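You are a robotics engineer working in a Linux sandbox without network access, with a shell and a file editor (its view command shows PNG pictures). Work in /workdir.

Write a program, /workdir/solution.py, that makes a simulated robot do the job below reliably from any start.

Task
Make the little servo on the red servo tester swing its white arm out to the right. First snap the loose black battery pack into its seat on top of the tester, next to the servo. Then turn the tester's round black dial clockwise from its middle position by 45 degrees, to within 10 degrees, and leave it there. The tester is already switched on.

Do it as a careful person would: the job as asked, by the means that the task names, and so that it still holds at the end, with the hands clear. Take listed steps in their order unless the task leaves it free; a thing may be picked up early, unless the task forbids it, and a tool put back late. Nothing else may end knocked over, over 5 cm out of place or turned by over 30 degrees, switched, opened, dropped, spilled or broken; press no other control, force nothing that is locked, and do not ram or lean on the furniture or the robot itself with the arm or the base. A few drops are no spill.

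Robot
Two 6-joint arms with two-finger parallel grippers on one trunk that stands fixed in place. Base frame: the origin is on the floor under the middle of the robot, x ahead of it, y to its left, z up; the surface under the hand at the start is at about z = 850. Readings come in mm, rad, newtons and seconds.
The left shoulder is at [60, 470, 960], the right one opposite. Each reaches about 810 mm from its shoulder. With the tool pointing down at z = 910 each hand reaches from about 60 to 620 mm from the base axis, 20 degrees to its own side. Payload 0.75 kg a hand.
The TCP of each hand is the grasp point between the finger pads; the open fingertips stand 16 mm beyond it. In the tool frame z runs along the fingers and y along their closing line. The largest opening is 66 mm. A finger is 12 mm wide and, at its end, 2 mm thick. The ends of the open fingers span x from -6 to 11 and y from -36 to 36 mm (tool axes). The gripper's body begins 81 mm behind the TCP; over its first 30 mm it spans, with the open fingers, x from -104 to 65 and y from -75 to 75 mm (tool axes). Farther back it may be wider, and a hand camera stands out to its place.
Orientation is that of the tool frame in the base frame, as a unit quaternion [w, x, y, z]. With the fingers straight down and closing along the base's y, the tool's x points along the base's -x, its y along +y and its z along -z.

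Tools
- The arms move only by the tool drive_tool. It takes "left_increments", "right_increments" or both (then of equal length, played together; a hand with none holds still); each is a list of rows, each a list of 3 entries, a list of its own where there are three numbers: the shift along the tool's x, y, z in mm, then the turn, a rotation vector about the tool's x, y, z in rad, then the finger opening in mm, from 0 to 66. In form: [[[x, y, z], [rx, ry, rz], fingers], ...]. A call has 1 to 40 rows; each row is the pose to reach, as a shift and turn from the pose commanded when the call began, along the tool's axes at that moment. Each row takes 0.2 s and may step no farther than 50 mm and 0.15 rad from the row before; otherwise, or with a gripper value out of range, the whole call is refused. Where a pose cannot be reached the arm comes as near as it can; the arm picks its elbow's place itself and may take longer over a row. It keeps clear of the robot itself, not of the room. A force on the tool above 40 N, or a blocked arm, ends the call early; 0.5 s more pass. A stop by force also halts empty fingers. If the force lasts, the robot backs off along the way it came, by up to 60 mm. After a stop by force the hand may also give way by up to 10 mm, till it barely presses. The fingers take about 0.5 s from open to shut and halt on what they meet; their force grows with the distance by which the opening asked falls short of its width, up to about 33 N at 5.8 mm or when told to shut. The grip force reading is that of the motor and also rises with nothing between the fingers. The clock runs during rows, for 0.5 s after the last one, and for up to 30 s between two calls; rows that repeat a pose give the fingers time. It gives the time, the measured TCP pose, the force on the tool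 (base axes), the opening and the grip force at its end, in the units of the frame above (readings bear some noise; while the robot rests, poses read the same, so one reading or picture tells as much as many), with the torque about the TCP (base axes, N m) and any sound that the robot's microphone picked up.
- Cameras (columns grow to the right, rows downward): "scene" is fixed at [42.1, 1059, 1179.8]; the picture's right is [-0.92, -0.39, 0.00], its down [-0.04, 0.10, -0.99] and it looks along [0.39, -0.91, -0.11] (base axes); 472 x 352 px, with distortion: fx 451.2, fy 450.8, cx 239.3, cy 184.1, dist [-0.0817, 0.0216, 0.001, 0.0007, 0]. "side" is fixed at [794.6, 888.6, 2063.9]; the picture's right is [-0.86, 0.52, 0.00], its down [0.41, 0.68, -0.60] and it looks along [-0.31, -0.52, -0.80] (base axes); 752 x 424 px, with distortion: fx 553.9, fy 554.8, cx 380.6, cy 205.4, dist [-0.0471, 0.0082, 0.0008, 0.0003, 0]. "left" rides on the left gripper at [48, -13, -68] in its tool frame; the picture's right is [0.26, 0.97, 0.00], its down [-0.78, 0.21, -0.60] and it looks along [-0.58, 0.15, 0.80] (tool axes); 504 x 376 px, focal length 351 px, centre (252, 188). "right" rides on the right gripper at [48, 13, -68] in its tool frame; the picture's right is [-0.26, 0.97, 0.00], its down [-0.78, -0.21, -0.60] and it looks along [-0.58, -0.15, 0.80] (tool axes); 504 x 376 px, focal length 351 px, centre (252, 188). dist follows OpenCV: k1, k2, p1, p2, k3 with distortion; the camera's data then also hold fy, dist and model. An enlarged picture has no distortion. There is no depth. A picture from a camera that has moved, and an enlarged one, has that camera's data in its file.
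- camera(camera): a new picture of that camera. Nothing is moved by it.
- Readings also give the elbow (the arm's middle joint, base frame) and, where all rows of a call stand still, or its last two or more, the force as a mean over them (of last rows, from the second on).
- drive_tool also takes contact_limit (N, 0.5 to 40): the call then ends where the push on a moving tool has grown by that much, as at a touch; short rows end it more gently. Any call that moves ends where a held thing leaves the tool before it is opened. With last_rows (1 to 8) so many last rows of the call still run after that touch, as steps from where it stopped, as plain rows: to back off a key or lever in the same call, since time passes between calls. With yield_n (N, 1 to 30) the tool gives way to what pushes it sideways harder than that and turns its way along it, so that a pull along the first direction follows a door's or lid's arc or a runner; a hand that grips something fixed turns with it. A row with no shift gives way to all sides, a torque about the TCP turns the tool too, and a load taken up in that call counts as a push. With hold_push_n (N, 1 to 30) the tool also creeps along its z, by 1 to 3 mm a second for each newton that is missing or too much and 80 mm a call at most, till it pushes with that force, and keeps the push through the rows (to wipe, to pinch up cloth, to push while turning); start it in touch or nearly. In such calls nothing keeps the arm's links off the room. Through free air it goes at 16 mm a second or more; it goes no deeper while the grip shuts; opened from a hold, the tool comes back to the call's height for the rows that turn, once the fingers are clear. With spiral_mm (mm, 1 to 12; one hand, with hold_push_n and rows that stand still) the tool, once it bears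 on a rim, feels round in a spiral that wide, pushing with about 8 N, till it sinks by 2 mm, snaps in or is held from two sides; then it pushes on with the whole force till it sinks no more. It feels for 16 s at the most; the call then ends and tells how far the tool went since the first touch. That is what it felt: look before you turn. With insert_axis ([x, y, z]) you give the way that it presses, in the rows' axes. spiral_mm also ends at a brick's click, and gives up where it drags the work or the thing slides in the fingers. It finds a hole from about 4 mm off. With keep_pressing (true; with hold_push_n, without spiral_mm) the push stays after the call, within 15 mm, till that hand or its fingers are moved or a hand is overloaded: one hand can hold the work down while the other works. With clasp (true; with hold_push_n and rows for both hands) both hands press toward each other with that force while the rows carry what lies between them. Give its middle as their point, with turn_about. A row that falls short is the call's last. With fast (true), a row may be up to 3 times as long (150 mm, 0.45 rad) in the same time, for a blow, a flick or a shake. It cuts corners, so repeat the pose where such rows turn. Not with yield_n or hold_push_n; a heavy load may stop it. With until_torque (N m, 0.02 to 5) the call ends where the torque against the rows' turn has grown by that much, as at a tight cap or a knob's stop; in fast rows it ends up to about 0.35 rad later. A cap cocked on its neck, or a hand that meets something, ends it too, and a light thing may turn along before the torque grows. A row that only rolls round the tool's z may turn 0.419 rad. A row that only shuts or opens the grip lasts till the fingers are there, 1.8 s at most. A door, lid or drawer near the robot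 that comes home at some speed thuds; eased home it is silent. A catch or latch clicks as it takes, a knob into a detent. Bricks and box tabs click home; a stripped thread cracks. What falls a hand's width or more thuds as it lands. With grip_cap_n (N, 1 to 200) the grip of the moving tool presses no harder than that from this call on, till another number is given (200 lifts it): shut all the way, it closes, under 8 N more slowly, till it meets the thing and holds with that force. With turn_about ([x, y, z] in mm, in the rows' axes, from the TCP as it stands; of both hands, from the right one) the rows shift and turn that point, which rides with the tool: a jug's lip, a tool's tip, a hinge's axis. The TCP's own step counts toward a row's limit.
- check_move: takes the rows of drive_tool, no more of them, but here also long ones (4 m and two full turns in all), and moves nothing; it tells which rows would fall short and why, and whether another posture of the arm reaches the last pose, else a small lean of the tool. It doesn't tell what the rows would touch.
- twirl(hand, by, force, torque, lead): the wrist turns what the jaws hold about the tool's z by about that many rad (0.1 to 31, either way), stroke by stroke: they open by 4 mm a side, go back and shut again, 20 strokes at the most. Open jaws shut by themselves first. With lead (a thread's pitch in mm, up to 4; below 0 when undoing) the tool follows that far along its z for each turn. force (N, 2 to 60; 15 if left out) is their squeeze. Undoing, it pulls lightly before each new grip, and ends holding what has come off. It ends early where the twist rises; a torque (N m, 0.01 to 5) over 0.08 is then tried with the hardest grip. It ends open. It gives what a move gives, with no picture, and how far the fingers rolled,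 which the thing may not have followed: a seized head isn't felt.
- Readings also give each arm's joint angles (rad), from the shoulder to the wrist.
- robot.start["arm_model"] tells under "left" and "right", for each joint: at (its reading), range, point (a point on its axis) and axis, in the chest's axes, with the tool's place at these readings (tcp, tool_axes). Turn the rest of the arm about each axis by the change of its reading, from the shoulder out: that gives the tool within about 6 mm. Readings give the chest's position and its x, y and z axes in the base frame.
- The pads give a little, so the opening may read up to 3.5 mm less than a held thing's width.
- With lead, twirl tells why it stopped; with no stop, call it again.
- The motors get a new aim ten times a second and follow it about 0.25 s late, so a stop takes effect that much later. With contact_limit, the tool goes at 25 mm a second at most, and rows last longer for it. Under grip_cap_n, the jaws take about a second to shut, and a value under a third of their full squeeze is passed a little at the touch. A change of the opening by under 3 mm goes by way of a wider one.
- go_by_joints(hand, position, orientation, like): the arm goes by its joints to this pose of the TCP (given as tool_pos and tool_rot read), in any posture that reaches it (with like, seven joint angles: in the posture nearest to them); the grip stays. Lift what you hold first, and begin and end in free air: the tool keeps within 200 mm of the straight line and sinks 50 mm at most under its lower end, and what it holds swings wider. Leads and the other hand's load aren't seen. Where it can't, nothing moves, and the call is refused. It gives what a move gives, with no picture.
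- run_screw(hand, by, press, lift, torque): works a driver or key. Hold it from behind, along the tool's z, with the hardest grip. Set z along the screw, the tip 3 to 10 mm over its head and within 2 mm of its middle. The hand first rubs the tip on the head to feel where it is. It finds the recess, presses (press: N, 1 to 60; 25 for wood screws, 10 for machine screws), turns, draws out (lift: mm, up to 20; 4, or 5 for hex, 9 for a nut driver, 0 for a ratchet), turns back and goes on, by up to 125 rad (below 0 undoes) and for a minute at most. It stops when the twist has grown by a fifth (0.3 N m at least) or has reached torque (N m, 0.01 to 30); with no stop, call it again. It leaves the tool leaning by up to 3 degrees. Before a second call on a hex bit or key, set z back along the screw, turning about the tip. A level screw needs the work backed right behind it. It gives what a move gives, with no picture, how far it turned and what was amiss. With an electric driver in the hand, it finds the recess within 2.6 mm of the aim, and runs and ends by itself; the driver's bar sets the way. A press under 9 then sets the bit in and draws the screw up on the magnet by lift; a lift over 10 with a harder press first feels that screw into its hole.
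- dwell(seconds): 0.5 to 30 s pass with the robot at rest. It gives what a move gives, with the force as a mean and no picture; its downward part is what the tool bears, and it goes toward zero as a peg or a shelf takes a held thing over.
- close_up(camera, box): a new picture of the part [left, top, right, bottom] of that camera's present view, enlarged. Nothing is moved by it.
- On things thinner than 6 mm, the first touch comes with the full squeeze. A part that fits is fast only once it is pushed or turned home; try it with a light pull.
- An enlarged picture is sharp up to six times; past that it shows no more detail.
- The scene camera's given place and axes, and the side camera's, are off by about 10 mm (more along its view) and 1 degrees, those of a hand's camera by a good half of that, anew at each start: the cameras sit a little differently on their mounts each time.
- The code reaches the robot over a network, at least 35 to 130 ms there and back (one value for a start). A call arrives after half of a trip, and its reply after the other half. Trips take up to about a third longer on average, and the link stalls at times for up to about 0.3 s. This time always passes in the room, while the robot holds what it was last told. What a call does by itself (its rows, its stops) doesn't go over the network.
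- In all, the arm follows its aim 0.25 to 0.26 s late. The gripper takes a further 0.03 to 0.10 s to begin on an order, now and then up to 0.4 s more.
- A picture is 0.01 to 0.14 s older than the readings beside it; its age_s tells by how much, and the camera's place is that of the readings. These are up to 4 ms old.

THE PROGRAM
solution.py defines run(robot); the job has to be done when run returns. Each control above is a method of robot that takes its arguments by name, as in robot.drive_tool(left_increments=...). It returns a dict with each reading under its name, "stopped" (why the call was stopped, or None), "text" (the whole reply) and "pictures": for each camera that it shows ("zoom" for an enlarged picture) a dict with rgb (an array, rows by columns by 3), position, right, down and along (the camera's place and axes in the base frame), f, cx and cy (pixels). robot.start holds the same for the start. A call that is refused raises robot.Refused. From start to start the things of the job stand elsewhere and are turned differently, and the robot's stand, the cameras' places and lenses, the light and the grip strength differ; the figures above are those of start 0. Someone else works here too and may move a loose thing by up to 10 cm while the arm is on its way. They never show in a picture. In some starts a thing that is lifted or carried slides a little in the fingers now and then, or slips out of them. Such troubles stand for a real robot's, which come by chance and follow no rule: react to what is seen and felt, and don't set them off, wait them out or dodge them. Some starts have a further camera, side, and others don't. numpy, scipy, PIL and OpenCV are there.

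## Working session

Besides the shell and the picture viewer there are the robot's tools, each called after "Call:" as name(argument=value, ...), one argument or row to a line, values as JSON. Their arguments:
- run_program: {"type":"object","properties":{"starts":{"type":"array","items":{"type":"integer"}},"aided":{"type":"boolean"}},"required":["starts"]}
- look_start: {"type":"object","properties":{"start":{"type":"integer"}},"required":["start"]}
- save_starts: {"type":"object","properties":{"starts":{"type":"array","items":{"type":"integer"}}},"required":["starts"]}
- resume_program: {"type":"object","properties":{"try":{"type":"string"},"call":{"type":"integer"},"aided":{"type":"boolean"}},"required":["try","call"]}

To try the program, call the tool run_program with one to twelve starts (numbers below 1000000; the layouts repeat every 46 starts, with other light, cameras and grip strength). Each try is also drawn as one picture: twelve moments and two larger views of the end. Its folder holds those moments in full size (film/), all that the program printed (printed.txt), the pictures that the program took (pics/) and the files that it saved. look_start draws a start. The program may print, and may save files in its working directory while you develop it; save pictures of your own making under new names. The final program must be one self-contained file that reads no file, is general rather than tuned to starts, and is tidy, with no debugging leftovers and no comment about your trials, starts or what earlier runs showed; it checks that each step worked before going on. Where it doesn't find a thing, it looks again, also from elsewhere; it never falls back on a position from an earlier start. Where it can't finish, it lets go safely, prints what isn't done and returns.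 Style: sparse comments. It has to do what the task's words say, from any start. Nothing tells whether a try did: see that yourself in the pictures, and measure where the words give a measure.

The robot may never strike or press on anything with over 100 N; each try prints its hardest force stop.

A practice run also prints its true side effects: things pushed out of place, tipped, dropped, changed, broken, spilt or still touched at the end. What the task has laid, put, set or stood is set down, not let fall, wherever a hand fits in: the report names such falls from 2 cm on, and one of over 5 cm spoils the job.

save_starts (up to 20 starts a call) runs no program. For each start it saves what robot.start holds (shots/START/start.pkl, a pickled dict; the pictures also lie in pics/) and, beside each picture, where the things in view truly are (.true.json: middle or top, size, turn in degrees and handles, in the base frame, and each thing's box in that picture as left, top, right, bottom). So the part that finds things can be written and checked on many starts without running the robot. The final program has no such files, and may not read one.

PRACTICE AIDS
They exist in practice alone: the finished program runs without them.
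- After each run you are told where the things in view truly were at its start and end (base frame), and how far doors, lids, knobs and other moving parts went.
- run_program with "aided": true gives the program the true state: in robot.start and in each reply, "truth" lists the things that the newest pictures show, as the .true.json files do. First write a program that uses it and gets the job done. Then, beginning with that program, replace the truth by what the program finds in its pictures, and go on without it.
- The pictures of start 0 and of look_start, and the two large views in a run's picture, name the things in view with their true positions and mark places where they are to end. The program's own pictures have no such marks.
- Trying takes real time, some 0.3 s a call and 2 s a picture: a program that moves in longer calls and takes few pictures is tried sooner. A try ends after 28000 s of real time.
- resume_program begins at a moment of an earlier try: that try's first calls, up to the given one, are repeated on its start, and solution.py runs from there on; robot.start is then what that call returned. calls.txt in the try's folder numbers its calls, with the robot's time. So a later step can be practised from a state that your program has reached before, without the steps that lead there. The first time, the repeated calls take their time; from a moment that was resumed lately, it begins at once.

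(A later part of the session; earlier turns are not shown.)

```bash
cd /workdir; sed -n 430,860p solution.py
```

```text
            return False
    return True


def refit_tester(view, model, tester):
    """The tester's pose, checked against a view that shows little of it; None where it has gone."""
    guesses = tester @ shift([0, 4, -4, 0, 0], [0, 0, 0, 4, -4])
    T, fits = max((fit_edges(model, view, T, (9, 6, 4, 2, 2), (1e6, 1e6, 2e4, 3, 3, 100)) for T in guesses),
                  key=lambda fit: fit[1].sum())
    if fits.mean() > .4:
        return T if fits.sum() > 20 and apart(T @ SEATED, tester @ SEATED)[0] > 4.5 else tester
    return tester if (fits.mean() > .25 or len(fits) <= 25) and red_case_at(view, tester) else None


def seat_is_bare(view, tester):
    r, g, b = sample(view.rgb, view.project(grid(23, 53, 21, 31, 1), tester)).T
    return np.mean((g > 1.5 * b + 3) & (g > .5 * r)) > .04


def read_dial(view, tester):
    """Clockwise angle of the dial's white mark from the middle position, or None."""
    angles, step = radians(np.arange(-120, 120)), .2
    X = apply(rz(-angles), grid(-3.6, 3.6, 3.2, 8.8, step).reshape(-1, 3)).reshape(len(angles), -1, 37, 3)
    top = tester @ shift(*DIAL_AT[:2], DIAL_TOP)
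    light = np.log(sample(view.layers["green"], view.project(X, top)) + 5)
    ridge = light[..., 7:-7] - np.maximum(light[..., :-14], light[..., 14:])
    ridge = np.minimum(ridge[..., :-2], np.minimum(ridge[..., 1:-1], ridge[..., 2:]))
    score = (ridge.mean(1) + np.percentile(ridge, 20, axis=1)).max(1) / 2
    if score.max() < .25 or not view.shows(X[score.argmax(), :, 18], top).all():
        return None
    return np.average(angles, weights=np.maximum(score - .85 * score.max(), 0))


def bare_ground(view, things):
    """For each cell of the table: 1 where it is bare, -1 where something lies, 0 where it isn't seen."""
    light, unit = np.log(view.rgb + 8), view.focal / (view.at[2, 3] - TABLE)
    kernel = np.ones((int(4 * unit) * 2 + 1,) * 2, np.uint8)
    green = blur(light[..., 1], .7)
    thin = np.maximum(*(cv2.morphologyEx(green, op, kernel) for op in (cv2.MORPH_BLACKHAT, cv2.MORPH_TOPHAT)))
    hue = blur(light[..., ::2] - light[..., 1:2], 1)
    uv, seen = view.project(GROUND), view.shows(GROUND, border=6, also=things)
    seen = cv2.erode(seen.astype(np.uint8), np.ones((5, 5))) > 0
    if not seen.any():
        return seen * 0
    hue = norm(hue - np.median(sample(hue, uv)[seen], 0), axis=-1)
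    odd = (thin > .3) | (hue > .4) | (green < np.percentile(sample(green, uv)[seen], 75) - 1.5)
    return seen * np.where(sample(cv2.dilate(np.float32(odd), np.ones((3, 3))), uv) > .5, -1, 1)


# ---------------------------------------------------------------- seeing the pack

LETTER_STROKES = [
    (-16.49, 5.62, -16.27, 10.29, -14.33, 5.68, -12.32, 10.27, -12.19, 5.57), (-10.59, 8.48, -9.65, 9.12, -8.44, 8.77,
    -7.99, 5.33), (-8.64, 7.49, -10.5, 7.27, -10.85, 5.91, -9.77, 5.32, -8.31, 6.2), (-6.53, 8.86, -6.57, 5.5),
    (-6.58, 8.44, -5.4, 8.97), (-4.18, 8.83, -4.2, 5.53), (-4.2, 8.46, -3.04, 8.96), (-0.91, 8.99, -1.84, 8.31, -1.87,
    6.08, -0.68, 5.24, 0.73, 5.92, 0.76, 8.33, -0.22, 9.01), (1.7, 8.85, 2.75, 5.31, 3.99, 8.9, 5.15, 5.31, 6.26,
    8.82), (6.94, 8.82, 8.31, 5.24, 9.73, 8.8), (11.85, 8.92, 10.85, 8.26, 10.78, 6.05, 11.94, 5.15, 13.37, 5.78,
    13.48, 8.12, 12.61, 8.88), (14.99, 10.12, 14.97, 5.38), (16.67, 9.56, 16.59, 5.49, 17.31, 5.24), (16.18, 8.75,
    17.29, 8.77), (-15.14, -0.04, -12.68, -0.09, -12.12, 1.28, -12.75, 2.02, -15.08, 2.12, -15.09, -2.37, -12.47,
    -2.27, -11.82, -1.26, -12.76, 0.14), (-10.79, -2.4, -8.78, 2.31, -6.84, -2.43), (-10.05, -0.9, -7.71, -0.91),
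    (-6.61, 2.03, 1.38, 1.97), (-4.86, 2.07, -4.87, -2.45), (-0.38, 1.99, -0.41, -2.49), (5.85, 1.95, 2.72, 1.97, 2.7,
    -2.47, 5.98, -2.5), (2.64, -0.19, 5.62, -0.21), (7.41, -2.54, 7.42, 1.96, 10.23, 1.85, 10.96, 0.89, 10.37, -0.36,
    7.48, -0.53), (9.4, -0.44, 10.85, -2.6), (12.21, 1.97, 13.95, -0.73, 15.72, 1.94), (13.94, -0.54, 13.94, -2.59),
    (-5.42, -10.29, -5.45, -5.64, -7.87, -9.19, -4.7, -9.27), (-3.28, -9.97, -3.32, -10.35), (-0.92, -8.06, -1.66,
    -6.72, -0.93, -5.72, 0.54, -5.81, 1.08, -6.95, 0.51, -7.69, -1.69, -8.55, -1.38, -10.3, 0.53, -10.43, 1.2, -9.18,
    0.36, -7.81), (4.22, -5.85, 6.16, -10.55, 8.14, -5.88)]
SIGN_BOXES = [(-10, -18.23, 2.61, .64), (-10, -18.23, .64, 2.61), (10, -16.99, 2.37, 1.16)]
LABEL_STEP = .25
LABEL_GRID = grid(-19, 19, -22.5, 13, LABEL_STEP, PACK_BOX[5])


def draw_label(X):
    """The white print on the pack's top, 0 to 1, at the points X."""
    xy = X[..., :2]
    gap = np.min([(abs(xy - box[:2]) - box[2:]).max(-1) for box in SIGN_BOXES], 0)
    for stroke in LETTER_STROKES:
        corners = np.reshape(stroke, (-1, 2))
        for a, b in zip(corners, corners[1:]):
            t = np.clip((xy - a) @ (b - a) / ((b - a) @ (b - a)), 0, 1)
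            gap = np.minimum(gap, norm(xy - a - t[..., None] * (b - a), axis=-1) - .4)
    return np.clip(.5 - gap / .3, 0, 1).astype(np.float32)


LABEL = draw_label(LABEL_GRID)


def contrast_of(image, sigma, step=LABEL_STEP):
    a = blur(image, sigma / step)
    a = a - blur(a, 2.5 / step)
    return a / np.sqrt(blur(a * a, 4 / step) + .02 * (a * a).mean() + 1e-9)


def fit_label(view, T):
    """Pose that lays the pack's print on the picture, and how well the two agree, up to 1."""
    X = LABEL_GRID
    for sigma in (1.2, 1, .8, .6, .5, .4, .3, .3, .3):
        seen = view.shows(X[::4, ::4], T).repeat(4, 0).repeat(4, 1)[:X.shape[0], :X.shape[1]]
        if seen.mean() < .4:
            return T, 0
        have, want = contrast_of(sample(view.layers["green"], view.project(X, T)), sigma), contrast_of(LABEL, sigma)
        gy, gx = np.gradient((have + want) / 2, LABEL_STEP)
        ray = X - apply(inv(T), view.at[:3, 3])
        g = np.stack([gx, gy, -(gx * ray[..., 0] + gy * ray[..., 1]) / ray[..., 2]], -1)
        J, r = np.concatenate([np.cross(X - [0, 0, PACK_BOX[5]], g), g], -1)[seen], (have - want)[seen]
        w = 1 / (1 + blur((have - want) ** 2, 8)[seen] / .5)
        damping = np.diag([1e5 * sigma ** 4] * 3 + [1] * 3)
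        x = -np.linalg.solve(J.T @ (J * w[:, None]) + damping, J.T @ (w * r))
        T = moved(T @ shift(z=PACK_BOX[5]), x) @ shift(z=-PACK_BOX[5])
    return T, np.corrcoef(have[seen], want[seen])[0, 1]


def search_label(view, poses, radius):
    """The pack within radius of one of the poses, or None."""
    want = contrast_of(cv2.resize(blur(LABEL, 2), (39, 36), interpolation=cv2.INTER_AREA), .6, 1)
    X = grid(-19 - radius, 19 + radius, -22.25 - radius, 12.75 + radius, 1, PACK_BOX[5])
    poses = np.reshape(poses, (-1, 4, 4))
    image = blur(view.layers["green"], .4 * view.focal / apart(view.at, poses[0])[0])
    guesses = []
    for T in poses:
        score = cv2.matchTemplate(contrast_of(sample(image, view.project(X, T)), .6, 1), want, cv2.TM_CCOEFF_NORMED)
        _, best, _, (x, y) = cv2.minMaxLoc(score)
        guesses.append((best, T @ shift(x - radius, y - radius)))
    for _, T in sorted(guesses, key=lambda guess: -guess[0])[:3]:
        T, match = fit_label(view, T)
        if match > .7:
            return T
    return None


def variants(view, T, lifts, turns):
    """The pose T, nearer to the camera by each of the lifts and turned by each of the turns in degrees."""
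    lift, turn = product(lifts, radians(turns))
    toward = view.at[:3, 3] - T[:3, 3]
    return shift(*np.outer(toward / norm(toward), lift)) @ T @ rz(turn)


def box_scores(view, layers, T, box):
    """How well a black box at each of the poses T explains the picture, up to 1."""
    rim, normal = rectangle(*box[:4], 4)
    eye = apply(inv(T), view.at[:3, 3])
    z = np.where(eye[:, :2] @ normal.T > (rim * normal).sum(1), box[4], box[5])
    gap = max(2, 3 * norm(eye[0]) / view.focal)
    outer, inner = (np.dstack([np.broadcast_to(rim + out * normal, z.shape + (2,)), z]) for out in (gap, -gap))
    top = grid(-.8, .8, -.8, .8, .4, 1).reshape(-1, 3) * box[1::2]
    outer, inner, top = (sample(layers, view.project(X, T)) for X in (outer, inner, top))
    step = np.clip((outer - inner)[..., 0] / .45, -.5, 1) * (outer[..., 2] > .9) * (inner[..., 2] > .9)
    inside = np.hstack([top, inner])[..., 0]
    bright = np.clip((inside - np.minimum(np.median(inside, 1, keepdims=True) + .2, 0)) / .3, 0, 1).mean(1)
    return step.mean(1) - bright - 2 * top[..., 1].mean(1)


def near_to(T, radius):
    return lambda X: norm((X - T[:3, 3])[..., :2], axis=-1) < radius


def search_box(view, level, things, allowed, boxes=(FLAT_BOX, STANDING_BOX), guess=None):
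    """Pose, box and score of a black thing of the pack's size that rests at that level, or None."""
    X = GROUND + [0, 0, level - TABLE + 25]
    uv, seen = view.project(X), view.shows(X, also=things)
    if not seen.any():
        return None
    light = np.log(blur(view.rgb, .7) + 6)
    light -= np.percentile(sample(light, uv)[seen], 85, axis=0)
    rows, columns = np.mgrid[:view.size[1]:4, :view.size[0]:4]
    rays = np.dstack([(np.dstack([columns, rows]) - view.centre) / view.focal, np.ones(rows.shape)])
    clear = cv2.resize(np.float32(view.shows(300 * rays, view.at)), view.size)
    colour = np.clip(4 * np.ptp(blur(light, 1), axis=2) - 1.4, 0, 1)
    kernel = np.ones((int(4 * view.focal / (view.at[2, 3] - level)) * 2 + 1,) * 2)
    unprinted = cv2.morphologyEx(light.max(2), cv2.MORPH_OPEN, kernel)
    layers = np.float32(np.dstack([unprinted + 1.1, colour, clear]))
    dark = seen & (sample(layers, uv)[..., 0] < 0)
    blobs = (blur(dark, 3) - .7 * blur(dark, 9)) * allowed(X)
    peaks = (blobs == cv2.dilate(blobs, np.ones((7, 7)))) & (blobs > .1)
    found = []
    for at, box in itertools.product(X[peaks][np.argsort(-blobs[peaks])[:6]], boxes):
        T = shift(at[0], at[1], level + box[5])
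        for steps, turns in ((np.arange(-15, 16, 3), range(0, 180, 10)), (np.arange(-2, 2.1, .8), range(-6, 7, 2))):
            x, y, turn = product(steps, steps, radians(turns))
            tries = shift(x, y) @ T @ rz(turn)
            scores = box_scores(view, layers, tries, box) * allowed(tries[:, :3, 3])
            k = np.argmax(scores + (0 if guess is None else .2 * (tries[:, :3, 0] @ guess[:3, 0]) ** 2))
            T = tries[k]
        found.append((T, box, scores[k]))
    return max((box for box in found if box[2] > .5), key=lambda box: box[2], default=None)


# ---------------------------------------------------------------- seeing the fingers

FINGER_OUTLINE = np.array([[-11.5, 35.5, -14], [-1.6, 33, 16], [8.8, 33, 16], [14.6, 46.9, -14]])


def fingers_offset(view, tool, image):
    """Where the open fingertips appear in the image, relative to where they should."""
    t = np.linspace(.12, .88, 10)[:, None]
    sides = [(a * [1, s, 1], b * [1, s, 1]) for s in (1, -1) for a, b in zip(FINGER_OUTLINE, FINGER_OUTLINE[1:])]
    X = np.vstack([a + t * (b - a) for a, b in sides])
    along = np.repeat([(b - a) / norm(b - a) for a, b in sides], len(t), 0)
    uv = view.project(X, tool)
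    along = view.project(X + along, tool) - uv
    normal = (np.c_[along[:, 1], -along[:, 0]] / norm(along, axis=1, keepdims=True)).reshape(2, -1, 2)
    uv = uv.reshape(normal.shape)
    normal = (normal * np.sign(((uv - uv.mean(1, keepdims=True)) * normal).sum((1, 2), keepdims=True))).reshape(-1, 2)
    best = np.zeros(3)
    for step, count, gap in ((1.5, 12, 6), (.5, 4, 3), (.15, 4, 1.5)):
        tries = best + step * np.transpose(product(*[range(-count, count + 1)] * 3))
        uv = view.project(X + tries[:, None], tool)
        scores = np.clip(sample(image, uv + gap * normal) - sample(image, uv - gap * normal), -1, gap ** .5 / 2).mean(1)
        best = tries[scores.argmax()]
    return best


# ---------------------------------------------------------------- planning

PADS = shift(-3, 0, -8)
LOOK_FROM = 50.
PACK_OPENING, DIAL_OPENING = 60., 38.
SHALLOW, HEADINGS, LEANS = product([0, 1], np.arange(4) * pi / 2, radians(np.arange(-18, 43, 6)))
GRASPS = shift(z=8 * SHALLOW) @ leaning(HEADINGS, LEANS) @ PADS
TIPPED = rz(HEADINGS) @ ry(pi / 2) @ rz(-HEADINGS) @ GRASPS
DIAL_STEP = radians(5)
DIAL_GRIPS = shift(*DIAL_AT[:2], 18.5) @ leaning(*product(np.arange(72) * DIAL_STEP, radians(range(-18, 49, 6)))) @ PADS
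# The tester is slid by its servo, by the seated pack or by a push on a wall:
# the fingers' place and heading, how far they open and how far they shut.
HANDLES = np.array([(-51, 26, 29, 0, 50, 9), (-38, 26, 29, -90, OPEN, 42), (-38, 26, 29, 90, OPEN, 42),
                    *[(38, 26, 15, heading, PACK_OPENING, 33) for heading in (0, 90, 180, 270)],
                    (-78, 0, -9, 0, OPEN, OPEN), (0, -65, -9, 90, OPEN, OPEN),
                    (78, 0, -9, 180, OPEN, OPEN), (0, 65, -9, 270, OPEN, OPEN)])
HANDLE, ASKEW, HANDLE_LEAN = product(range(len(HANDLES)), radians(np.arange(-30, 31, 7.5)), radians(range(12, 55, 6)))
BY_PACK, BY_WALL = np.isin(HANDLE, range(3, 7)), HANDLE > 6
HANDLE_AT = shift(*HANDLES[HANDLE, :3].T) @ rz(radians(HANDLES[HANDLE, 3]))
SLIDE_OPENINGS, SLIDE_SHUT = HANDLES[HANDLE, 4:].T
SLIDE_GRIPS = HANDLE_AT @ shift(-9 * BY_WALL) @ leaning(ASKEW, HANDLE_LEAN) @ PADS
# Unless the servo is gripped lengthwise, the fingers turn the tester square to them.
SLIDE_HOLDS = HANDLE_AT @ leaning(ASKEW * np.isin(HANDLE, (1, 2)), HANDLE_LEAN) @ PADS
VIEW_TOOLS = leaning(*product(radians(np.arange(0, 360, 15)), radians(np.arange(-12, 73, 6))))
SPOTS = grid(340, 540, -400, 320, 40, TABLE).reshape(-1, 3)


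def lean_of(T):
    return np.arcsin(np.clip(T[..., 2, 0], -1, 1))


def backed(T, far):
    """The tool drawn back along its fingers, but more upward where these lean far; its camera stays on the spot."""
    lean = lean_of(T)
    aside = np.maximum(lean - np.clip(lean, -radians(20), radians(20)), .3 if far > LOOK_FROM else -1)
    return T @ shift(far * sin(aside), 0, -far * cos(aside))


def pulled_in(hand, T, spare=12):
    """The pose, moved toward the shoulder as far as is needed to reach it with so much to spare."""
    offset = wrist_offset(hand, T)
    return shift(*offset * min((REACH - spare) / norm(offset) - 1, 0)) @ T


def clearance(T, things, points):
    """Of points on the tool from the table and the (pose, boxes) things, less an allowance for unknown tilt."""
    X = apply(T, points)
    gap = np.min([X[..., 2] - TABLE] + [distance(X, at, boxes) for at, boxes in things], 0)
    return (gap - .05 * np.maximum(norm(points, axis=1) - 30, 0)).min(-1)


def room_cost(T, things, width):
    room = np.minimum(*(clearance(U, things, gripper_points(width)) for U in (T, backed(T, 20))))
    return np.where(room > 2, np.maximum(4.5 - room, 0) / 2, inf)


def arm_cost(hand, T, margin):
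    """How awkward it is to come up to each of the tool poses; infinite where it can't be done."""
    cost = np.full(T.shape[:-2], inf)
    near = spare_reach(hand, T) > margin
    T = T[near]
    steps = np.stack([T, shift(z=15) @ T, backed(T, LOOK_FROM)])
    q, spare = joints(hand, steps), spare_reach(hand, steps).min(0)
    roll, bend = abs(q[0, :, 5]), q[..., 4].min(0)
    ok = reachable(hand, steps).all(0) & (spare > margin) & (bend > .3 + .005 * margin) & (roll < 3.2 - .01 * margin)
    cost[near] = np.where(ok, np.maximum(30 - spare, 0) / 12 + 3 * np.maximum(roll - 2.7, 0)
                          + 3 * np.maximum(.7 - bend, 0) + 1.5 * abs(lean_of(T) - radians(22)), inf)
    return cost


def both_hands(cost, *arguments):
    return np.stack([cost(hand, *arguments) for hand in SIDE])


def cheapest(costs):
    """Hand and further indices of the least of costs[hand, ...], or None."""
    h, *rest = np.unravel_index(costs.argmin(), costs.shape)
    return (list(SIDE)[h], *rest) if costs.min() < inf else None


def grasp_room(pack, things):
    return room_cost(pack @ GRASPS, things, PACK_OPENING) + 4 * SHALLOW


def grasps_like(k, costs):
    """Costs that prefer the k-th of GRASPS and rule out those from another side."""
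    return np.where((HEADINGS == HEADINGS[k]) & (costs < inf), 10 * abs(LEANS - LEANS[k]) + 4 * SHALLOW, inf)


LEVEL = shift(z=TESTER_TOP)
SEAT_ROOM = grasp_room(LEVEL @ SEATED, [(LEVEL, TESTER_BOXES)])
DIAL_ROOM = room_cost(LEVEL @ DIAL_GRIPS, [(LEVEL, CASE + SERVO + HORN + SWUNG_HORN + SWITCH + BUTTON),
                                           (LEVEL @ SEATED, [PACK_BOX])], DIAL_OPENING)


def seat_costs(hand, tester, margin):
    return SEAT_ROOM + arm_cost(hand, tester @ SEATED @ GRASPS, margin)


def stroke_costs(hand, tester, angle, margin):
    """For each number of steps toward turning the dial by angle, and each of DIAL_GRIPS to begin with."""
    T = tester @ DIAL_GRIPS
    roll = joints(hand, T)[:, 5].reshape(72, -1)
    worst = cost = np.where(abs(roll) < HIGH[5], (DIAL_ROOM + arm_cost(hand, T, margin)).reshape(72, -1), inf)
    steps, costs = int(np.ceil(abs(angle) / DIAL_STEP - .01)), []
    for k in range(1, steps + 1):
        roll_then, cost_then = (np.roll(a, -k * int(np.sign(angle)), 0) for a in (roll, cost))
        worst = np.where(abs(roll_then - roll) < pi, np.maximum(worst, cost_then), inf)
        costs.append(worst.ravel() + 2 * (steps / k - 1) + (k < steps))
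    return np.array(costs)


def seat_in_reach(tester, margin):
    return both_hands(seat_costs, tester, margin).min() < 4


def dial_in_reach(tester, margin):
    return both_hands(stroke_costs, tester, radians(15), margin)[:, -1].min() < 4


def displacement(move):
    """Above 1 where the tester would count as out of place."""
    turn = np.arctan2(move[..., 1, 0], move[..., 0, 0])
    return np.maximum(norm(move[..., :2, 3], axis=-1) / 41, abs(turn) / radians(25))


def nearer_places(tester, home, seated, margin):
    """Places for the tester at which what is left to do is within reach, the least changed first."""
    x, y, turn = product(np.arange(-130, 31, 10), np.arange(-100, 101, 10), radians(np.arange(-49, 50, 7)))
    places = shift(x, y) @ home @ rz(turn)
    change = displacement(inv(home) @ places) + displacement(inv(tester) @ places) / 2
    places = places[np.argsort(change + np.hypot(x, y) / 300 + abs(turn) / 3)]
    usable = SEATED @ GRASPS[(SEAT_ROOM < 4) & (LEANS > .4)]
    for some in np.array_split(places, 30):
        near = seated | (both_hands(arm_cost, some[:, None] @ usable, margin).min((0, 2)) < 3)
        near &= np.min([norm(apply(some, DIAL_AT) - at, axis=1) for at in SHOULDER.values()], 0) < 730
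        yield from (T for T in some[near] if (seated or seat_in_reach(T, margin)) and dial_in_reach(T, margin))


def ways_back(tester, home):
    """Places between the two, the nearest to home first."""
    far, aside, turn = product(np.linspace(0, 1, 7), np.linspace(-.4, .4, 5), np.linspace(0, 1, 7))
    (x, y), now = (tester - home)[:2, 3], inv(home) @ tester
    places = shift(far * x - aside * y, far * y + aside * x) @ home @ rz(turn * yaw(now))
    left = displacement(inv(home) @ places)
    order = np.argsort(left + (far + abs(aside) + turn) / 20)
    return places[order[left[order] < .9 * displacement(now)]]


def handle_costs(tester, things, by_pack):
    cost = np.select([BY_PACK & (not by_pack), BY_WALL & (ASKEW != 0), BY_PACK | BY_WALL], [inf, inf, 1.])
    for width in set(SLIDE_OPENINGS):
        cost[SLIDE_OPENINGS == width] += room_cost(tester @ SLIDE_GRIPS[SLIDE_OPENINGS == width], things, width)
    return cost


def can_push(move):
    """For each handle, whether the force that this move takes acts on its wall between the fingertips."""
    ahead, aside, _ = (inv(HANDLE_AT @ rz(yaw(move) / 2))[:, :3, :3] @ move[:3, 3]).T
    moment = 48 ** 2 * yaw(move) + (norm(HANDLE_AT[:, :2, 3], axis=1) - 10) * aside
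    return (abs(aside) < .4 * ahead) & (abs(moment) < 28 * ahead)


def slide_costs(hand, tester, move, margin):
    """For each of SLIDE_GRIPS, of sliding the tester by move."""
    start, way = tester @ SLIDE_GRIPS, between(tester, tester @ move, (.4, .7, 1))[:, None] @ SLIDE_HOLDS
    beyond = np.maximum(abs(np.unwrap(joints(hand, np.array([start, *way]))[..., 5], axis=0)[-1]) - HIGH[5], 0)
    cost = arm_cost(hand, start, margin) + arm_cost(hand, way[-1], 0) / 2 + 5 * abs(ASKEW) + 10 * beyond
    return np.where((beyond < .2) & reachable(hand, way).all(0) & (can_push(move) | ~BY_WALL), cost, inf)


def in_the_way(obstacles, tester, goal):
    least = np.minimum(distance(obstacles, tester, CASE) - 3, 10)
    return np.any([distance(obstacles, T, CASE) < least for T in between(tester, goal, np.linspace(.2, 1, 5))], 0)


def plan_set_down(spots, height, near, picks, holds, wishes, things, margin):
    """Hand, index of the hold and a place for the pack from which it can be picked again as wished."""
    k, turn = product(np.arange(len(spots)), radians(np.arange(0, 360, 15)))
    places = shift(spots[k, 0], spots[k, 1], TABLE + height) @ rz(turn)

    def costs_at(at, offered, grasps, exact):
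        out = np.full((2, len(at), len(grasps)), inf)
        for h, hand in enumerate(SIDE):
            ks = np.flatnonzero(offered[h] < inf)
            T = at[:, None] @ grasps[ks]
            cost = arm_cost(hand, T, margin) + offered[h, ks]
            if exact:
                cost[cost < inf] += room_cost(T[cost < inf], things, PACK_OPENING)
            out[h][:, ks] = cost
        return out

    def totals(at, exact):
        onward = 0 if wishes is None else costs_at(at, wishes, GRASPS, exact).min((0, 2))
        return costs_at(at, picks, holds, exact) + (onward + norm(at[:, :2, 3] - near[:2, 3], axis=1) / 200)[:, None]

    rough = totals(places, False).min((0, 2))
    order = np.argsort(rough)[:np.sum(rough < inf)]
    for first in range(0, len(order), 12):
        at = places[order[first:first + 12]]
        if best := cheapest(totals(at, True)):
            return best[0], best[2], at[best[1]]
    return None


def view_poses(hand, target, far):
    return shift(*target) @ VIEW_TOOLS @ shift(*-(CAMERA_AT[hand] + far * CAMERA_ALONG[hand]))


def view_costs(hand, target, direction, far):
    """Of each of view_poses, for looking along direction."""
    T = view_poses(hand, target, far)
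    q = joints(hand, T)
    askew = np.arccos(np.clip(T[:, :3, :3] @ CAMERA_ALONG[hand] @ direction, -1, 1))
    ok = reachable(hand, T) & (spare_reach(hand, T) > 10) & (abs(q[:, 5]) < 2.95) & (q[:, 4] > .35)
    ok &= (askew < radians(45)) & (T[:, 2, 3] > TABLE + 135) & (T[:, 0, 3] > 250)
    return np.where(ok, 6 * askew, inf)


# ---------------------------------------------------------------- the arms
```

```bash
cd /workdir; sed -n 860,1230p solution.py
```

```text
# ---------------------------------------------------------------- the arms

PARKED = {hand: shift(300, -450 * side, 1150) @ leaning(pi, 0) for hand, side in SIDE.items()}
STIFFNESS = np.array([130, 170, 150, 37, 37, 9]) * 1000.
USUAL_LAG = np.array([[.003, .054, .015, .005, .005, .004], [-.003, .007, -.001, -.003, -.001, -.004]])
LEVERS = np.array([600, 600, 450, 300, 300, 250])
LIFTS = (0, 15, 30, 45, 60, 75, 90, 110, 140, 190)
DETOURS = [shift(-160 * cos(a), 160 * sin(a)) for a in radians(range(-100, 101, 25))]


class Link:
    """Calls the robot's controls and listens for the pack snapping in or popping out."""

    def __init__(self, robot):
        self.robot, self.snapped = robot, False

    def call(self, control, **arguments):
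        try:
            reply = getattr(self.robot, control)(**arguments)
        except self.robot.Refused as refusal:
            raise Trouble(refusal) from None
        for sound in re.findall("snap|pop", str(reply.get("heard"))):
            self.snapped = sound == "snap"
        return reply


class Arm:
    """One arm. Friction and weight leave each joint off its aim by a lag that depends on the way it last moved."""

    def __init__(self, link, hand):
        self.link, self.hand = link, hand
        self.lag = USUAL_LAG.copy()
        self.camera_at, self.finger_images = CAMERA_AT[hand], []
        self.opening, self.held = OPEN, None
        self.goal, self.failed, self.slants = None, [], []
        self.read(link.robot.start)
        self.first_view = self.view_of(link.robot.start, [])
        self.aim_anew()

    def read(self, reply):
        h = self.hand
        self.tool = pose(Rotation.from_quat(np.roll(reply[h + "_tool_rot"], -1)).as_matrix(), reply[h + "_tool_pos"])
        self.q, self.width, self.squeeze = joints(h, self.tool), reply[h + "_width"], reply[h + "_grasp_force"]

    def aim_anew(self):
        """Aims the arm at where it stands; the robot's own aim is unknown at first and after an overload."""
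        self.aim = self.command(self.q, 0)
        orientation = np.roll(Rotation.from_matrix(self.aim[:3, :3]).as_quat(), 1)
        with suppress(Trouble):
            self.read(self.link.call("go_by_joints", hand=self.hand, position=self.aim[:3, 3].tolist(),
                                     orientation=orientation.tolist(), like=np.insert(self.q, 2, 0).tolist()))

    def levelling(self, pivot):
        """The turn that levels what this hand sees: the hand leans otherwise than it reads."""
        return turn_about(pivot, np.median(self.slants[-5:], 0) if self.slants else np.zeros(3))

    def parallax(self, goal):
        """How far things will seem to have moved, owing to that lean, when the tool has gone to goal."""
        step = (goal - self.tool)[:3, 3]
        return shift(*step - step @ self.levelling(step)[:3, :3])

    def load(self, q):
        reach = norm(wrist_offset(self.hand, forward(self.hand, q))[..., :2], axis=-1, keepdims=True)
        return np.where([0, 1, 1, 0, 0, 0], reach / 550, 1)

    def command(self, q, way):
        lag = np.where(way > 0, self.lag[1], np.where(way < 0, self.lag[0], self.lag.mean(0)))
        return forward(self.hand, np.clip(q - lag * self.load(q), LOW, HIGH + .012))

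    def angles(self, poses, roll, slack=4):
        """Joint angles along the poses, the last joint going on from roll as far as it can."""
        q = joints(self.hand, np.array(poses))
        q[:, 5] = np.unwrap(np.r_[roll, q[:, 5]])[1:]
        q = np.clip(q, LOW, HIGH)
        if norm((forward(self.hand, q) - poses)[:, :3, 3], axis=1).max() > slack:
            raise OutOfReach(f"a pose is out of the {self.hand} arm's reach")
        return q

    def drive(self, aims, **options):
        """Commands the poses in turn; tells why it was stopped, if it was."""
        path = [self.aim]
        for aim in aims:
            far, turn = apart(path[-1], aim)
            n = int(max(far / 48, turn / .14)) + 1
            path += list(between(path[-1], aim, np.arange(1, n + 1) / n))
        for k in range(1, len(path), 40):
            rows = [[D[:3, 3].tolist(), rotvec(D).tolist(), self.opening] for D in inv(self.aim) @ path[k:k + 40]]
            reply = self.link.call("drive_tool", **{self.hand + "_increments": rows}, **options)
            self.aim = path[k:k + 40][-1]
            self.read(reply)
            if stopped := reply.get("stopped"):
                self.aim_anew()
            if self.held is not None and (self.squeeze < 8 or self.width < 24):
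                self.held = None
                raise Trouble("the pack slipped out of the fingers")
            if stopped:
                return stopped
        return None

    def play(self, qs, free=True):
        """Moves through the joint angles; in free air the lags are learnt from where it ends."""
        for again in (True, True, False):
            if self.held is not None and self.link.snapped:
                return
            qs = np.vstack([self.q, qs])
            if stopped := self.drive(self.command(qs[1:], np.diff(qs, axis=0))):
                # On a stretched arm the joints' friction alone may read as 40 N.
                stretched = "force" in stopped and spare_reach(self.hand, self.tool) < 60
                if not (stretched and free and again):
                    raise (OutOfReach if stretched else Trouble)(stopped)
                qs = qs[1 + norm((qs[1:] - self.q) * LEVERS, axis=1).argmin():]
            elif free and apart(self.tool, forward(self.hand, qs[-1]))[0] > 18:
                self.aim_anew()
                if not again:
                    raise Trouble(f"the {self.hand} arm fell short")
                qs = np.linspace(self.q, qs[-1], 7)[1:]
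            else:
                break
        if free:
            late, last = qs[-1] - qs[-5:][0], qs[-1] - qs[-2]
            for j in np.flatnonzero((abs(late) > .006) & (late * last > 0)):
                self.lag[int(late[j] > 0), j] += .4 * (self.q[j] - qs[-1, j])
            self.lag = np.clip(self.lag, USUAL_LAG - .02, USUAL_LAG + .02)

    def line(self, goal, free=True):
        far, turn = apart(self.tool, goal)
        n = int(max(far, 150 * turn) / 7) + 3
        shares = np.r_[.04, 1 - (1 - np.arange(1, n + 1) / n) ** 1.6]
        self.follow(between(self.tool, goal, shares), free)

    def follow(self, poses, free):
        self.play(self.angles(poses, self.q[5]), free)

    def travel(self, goal, things, room, then=None):
        """Goes by the lowest way that leaves room; the wrist arrives ready to go on to the pose then."""
        points = gripper_points(round(self.width))
        if self.held is not None:
            points = np.vstack([points, apply(self.held, lattice([(-24, 24, -24, 24, -15, 15)], 12))])
        ends = np.array([self.tool, pulled_in(self.hand, goal)])
        last = self.angles(ends[1:], joints(self.hand, goal if then is None else then)[5], 25)[0]
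        detours = [] if self.held is None else sorted(DETOURS @ ends[1], key=lambda T: apart(T, ends[0])[0])
        ways = [(lift, via) for lift in LIFTS for via in [ends[1]] + detours * (lift > 40)]
        for share, (lift, via) in itertools.product((1, .6), ways):
            tops = [pulled_in(self.hand, shift(z=max(ends[:, 2, 3].min() + lift - T[2, 3], 0)) @ T)
                    for T in (ends[0], via, ends[1])]
            corners = [self.q, *self.angles(tops[:1], self.q[5], inf), *self.angles(tops[1:], last[5], inf), last]
            qs = [self.q]
            for a, b in zip(corners, corners[1:]):
                qs += list(np.linspace(a, b, int(np.ceil(norm((b - a) * LEVERS) / 32 - .01)) + 1)[1:])
            path = forward(self.hand, np.array(qs))
            gaps = clearance(path, things, points)
            gone = np.r_[0, np.cumsum(norm(np.diff(qs, axis=0) * LEVERS, axis=1))]
            wanted = np.minimum(gaps[0] + gone / 8, gaps[-1] + (gone[-1] - gone) / 8).clip(max=room)
            if (gaps > np.minimum(wanted, share * wanted) - 2).all():
                before = qs[max(len(qs) - 2, 0)]
                return self.play(qs[1:-1] + [before + (last - before) * share for share in (.5, .8, .95, 1)])
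        raise Trouble(f"no free way for the {self.hand} arm")

    def distrust(self, T):
        """Extra cost of the tool poses that are like ones at which this hand has failed more than once."""
        times = sum(norm((T - failed) * [50, 50, 50, 1], axis=(-2, -1)) < 35 for failed in self.failed)
        return np.zeros(len(T)) + 5 * np.maximum(times - 1, 0)

    def park(self, things):
        self.travel(PARKED[self.hand], things, 45)
        self.aim_anew()

    def press(self, depth, force):
        """Sinks by the shoulder alone, aims each joint so that the hand pushes straight down, and eases off."""
        rise = (forward(self.hand, self.q + 1e-5 * np.eye(6)) - forward(self.hand, self.q))[:, 2, 3] / 1e-5
        shoulder = np.eye(6)[1]
        q = self.q - shoulder * max(depth, 0) / rise[1]
        forces = force * np.array([0, 0, .2, .4, .6, .8, 1, 1, 1, 1, .5, 0])
        self.drive([*self.command(q - forces[:, None] * rise / STIFFNESS, shoulder), self.command(q, 0)])

    def grip(self, opening, force=200):
        self.opening = float(opening)
        if self.drive([self.aim] * 2, grip_cap_n=force):
            self.drive([self.aim] * 2)

    def release(self, opening):
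        """Stops pushing, opens and draws back."""
        self.held = self.goal = None
        self.drive([self.command(self.q, 0)])
        self.grip(opening)
        self.line(pulled_in(self.hand, shift(z=12) @ backed(self.tool, LOOK_FROM)))
        if opening < OPEN:
            self.grip(OPEN)

    def view_of(self, reply, blockers):
        picture = reply["pictures"][self.hand]
        view = View(picture, camera_pose(picture, apply(self.tool, CAMERA_AT[self.hand])),
                    [(self.tool, finger_boxes(self.width)), *blockers])
        if self.width > OPEN - 1 and len(self.finger_images) < 3:
            self.finger_images.append(blur(np.log(view.rgb.sum(2) + 20), 1))
            self.camera_at = CAMERA_AT[self.hand] - fingers_offset(view, self.tool, np.mean(self.finger_images, 0))
        view.at[:3, 3] = apply(self.tool, self.camera_at)
        return view

    def look(self, blockers=()):
        return self.view_of(self.link.call("camera", camera=self.hand), blockers)

    def close_up(self, view, T, box):
        """An enlarged view of the box of a thing at T."""
        uv = np.clip(view.project(lattice([box], 999), T), 0, view.size)
        size = view.size * np.clip(((uv.max(0) - uv.min(0) + 12) / view.size).max(), 1 / 6, 1)
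        corner = np.clip((uv.max(0) + uv.min(0) - size) / 2, 0, view.size - size)
        reply = self.link.call("close_up", camera=self.hand, box=[int(v) for v in np.r_[corner, corner + size]])
        return View(reply["pictures"]["zoom"], view.at, view.blockers)


# ---------------------------------------------------------------- the job

DIAL_GOAL, DIAL_TOLERANCE, DIAL_PLAY = radians([45, 5, 1.5])
CARRY_ROOM, MARGIN = 24, 14
DOWN = np.array([0, 0, -1.])
LOOKOUTS = grid(400, 680, -450, 450, 140, TABLE).reshape(-1, 3)
PECKS = grid(-6, 6, -6, 6, .4)[..., :2]
SLIPS = shift(z=range(-8, 25, 8))[:, None, None] @ ry(radians(range(-30, 31, 15)))[:, None] @ rz(radians([-7, 0, 7]))


class Job:
    def __init__(self, robot):
        self.link = Link(robot)
        self.arms = {hand: Arm(self.link, hand) for hand in SIDE}
        self.arm = None
        self.tester = self.home = self.surveyor = self.sighting = None
        self.dragged, self.ever_slid, self.just_slid = np.eye(4), False, False
        self.pack, self.box, self.label, self.way_back = None, PACK_BOX, "up", None
        self.ground = np.zeros(GROUND.shape[:2])
        self.may_be_tipped, self.seated, self.dial = False, False, None
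        self.margin = MARGIN

    def things(self, pack=True):
        known = [(self.tester, TESTER_BOXES + SWUNG_HORN if abs(self.dial or 0) > .1 else TESTER_BOXES)]
        known += [(self.pack, [self.box])] * (pack and (self.arm is None or self.arm.held is None))
        return [(at, boxes) for at, boxes in known if at is not None]

    def pack_rides(self):
        return self.pack is not None and self.pack[2, 3] > TESTER_TOP + 5

    def level_under(self, T):
        return TESTER_TOP if (abs(apply(inv(self.tester), T[:3, 3])[:2]) < CASE[0][1:4:2]).all() else TABLE

    def clutter(self):
        X = GROUND[self.ground < 0]
        return X[np.all([distance(X, at, boxes) > 15 for at, boxes in self.things()], 0)]

    def distrust(self, T):
        return np.stack([arm.distrust(T) for arm in self.arms.values()])

    def use(self, hand):
        if self.arm not in (None, self.arms[hand]):
            self.arm.park(self.things())
        self.arm = self.arms[hand]
        return self.arm

    def park(self):
        for arm in [self.arm] if self.arm else self.arms.values():
            with suppress(Trouble):
                arm.park(self.things())

    # ------------------------------------------------------------ finding things

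    def look_at(self, target, far, direction=DOWN, by=None):
        """A view of the target from about that direction, or None where no hand gets there."""
        costs = both_hands(view_costs, target, direction, far)
        for cost, (hand, arm) in zip(costs, self.arms.items()):
            cost += abs(joints(hand, view_poses(hand, target, far)) - arm.q).max(1) / 6
            cost += 9 * (hand != by) if by else .5 * (arm is not self.arm)
        if not (best := cheapest(costs)):
            return None
        self.use(best[0]).travel(view_poses(best[0], target, far)[best[1]], self.things(), 40)
        return self.arm.look()

    def look_around(self, near, by=None):
        """Views of the table, first of where the thing last was and then of what hasn't been seen."""
        targets = np.vstack([LOOKOUTS.mean(0) if near is None else np.r_[near[:2, 3], TABLE], LOOKOUTS])
        around = targets[:, None] + grid(-60, 60, -60, 60, 20).reshape(-1, 3)
        far, seen = norm(targets - targets[0], axis=1), np.zeros(around.shape[:2], bool)
        for _ in targets:
            k = np.argmin(far + 400 * seen.mean(1))
            far[k] = inf
            if view := self.look_at(targets[k], 380, by=by):
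                seen |= view.shows(around)
                yield view

    def note_tester(self, T):
        """Takes a sighting of the tester; gives the correction that levels the hand's readings."""
        self.arm.slants.append(slant_of(T))
        C = turn_about(self.arm.tool[:3, 3], slant_of(T))
        C = shift(z=TESTER_TOP - (C @ T)[2, 3]) @ C
        if self.pack_rides():
            self.pack = C @ T @ inv(self.tester) @ self.pack
        self.tester = C @ T
        return C

    def tester_model(self):
        return LOADED_TESTER if self.link.snapped else BARE_TESTER

    def spot_tester(self, view):
        """Levels the view and tells whether it shows the tester."""
        T = search_tester(view, self.tester_model())
        view.move(self.arm.levelling(self.arm.tool[:3, 3]) if T is None else self.note_tester(T))
        return T is not None

    def note_ground(self, view, things):
        seen = bare_ground(view, things)
        self.ground = np.where(seen, seen, self.ground)

    def spot_box(self, view, tester_seen, near=None):
        """Something like the pack, on the table or else on the tester."""
        def allowed(X):
            reach = np.min([norm(X - at, axis=-1) for at in SHOULDER.values()], 0)
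            return (reach < 790) & (near is None or near_to(near, 60)(X))

        def beside(X):
            return allowed(X) & (distance(X, self.tester @ shift(z=10), CASE) > (8 if tester_seen else 35))

        def on_top(X):
            free = (distance(X, self.tester @ shift(z=35), CASE) < 1) & (distance(X, self.tester, SERVO + DIAL) > 14)
            off_seat = distance(X, self.tester @ SEATED, [(0,) * 6]) > 30 * seat_is_bare(view, self.tester)
            return allowed(X) & free & off_seat

        return (search_box(view, TABLE, self.things(False), beside)
                or tester_seen and search_box(view, TESTER_TOP, [], on_top))

    def examine(self, T):
        """Looks at what may be the pack from nearer, to learn where it is and which way its label faces."""
        if not (view := self.look_at(T[:3, 3], 240)):
            return False
        T, box, score = self.spot_box(view, self.spot_tester(view), T) or (T, None, 0)
        flat = shift(*T[:2, 3], TABLE + PACK_BOX[5] + 15 * (T[2, 3] > TESTER_TOP))
        zoom = self.arm.close_up(view, flat, (-60, 60, -60, 60, 0, 30))
        if (upright := search_label(zoom, variants(view, flat, (0, 20), range(0, 360, 10)), 40)) is not None:
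            lying = shift(*upright[:2, 3], self.level_under(upright) + PACK_BOX[5]) @ rz(yaw(upright))
            self.pack, self.box, self.label = upright if tilt(upright) > .2 else lying, PACK_BOX, "up"
            self.may_be_tipped = False
        elif not (box and self.may_be_tipped and self.examine_side(T, box, score)):
            return False
        self.note_ground(view, self.things() + [(self.tester, [(-90, 90, -77, 77, -30, 15)])])
        return True

    def examine_side(self, T, box, score):
        """Makes sure of a tipped pack by a slanting look; if it stands, its label is to face along its -x."""
        for pack in sorted((T, T @ rz(pi)), key=lambda U: -U[0, 0]):
            view = self.look_at(pack[:3, 3], 270, pack[:3, :3] @ [.7, 0, -.7])
            if view and (found := search_box(view, T[2, 3] - box[5], [], near_to(T, 45), [box], T)):
                if found[2] > score + .1 and abs(sin(yaw(found[0]) - yaw(T))) > .4:
                    return self.examine_side(*found)
                face = pose(pack[:3, :3], found[0][:3, 3]) @ ry(-pi / 2)
                zoom = self.arm.close_up(view, face, (-35, 35, -35, 35, 0, 15))
                faces = search_label(zoom, variants(view, face, (-15, 0, 15), range(0, 360, 90)), 18) is not None
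                self.pack, self.box = pack if faces else pack @ rz(pi), box
                self.label = "down" if box == FLAT_BOX else "side"
                return True
        return False

    def in_seat(self, T):
        D = inv(self.tester @ SEATED) @ T
        return self.link.snapped and norm(D[:2, 3]) < 7 and abs(yaw(D)) < .2

    def check_seat(self, view):
        seat = self.tester @ SEATED
        zoom = self.arm.close_up(view, seat, (-30, 30, -30, 30, 0, 15))
        T = search_label(zoom, variants(view, seat, (-8, 0, 8), 0), 8)
        return T is not None and self.in_seat(T)

    def check_dial(self, view, tester):
        zoom = self.arm.close_up(view, tester @ shift(*DIAL_AT), (-16, 16, -16, 16, 10, 18))
        if (angle := read_dial(zoom, tester)) is not None:
```

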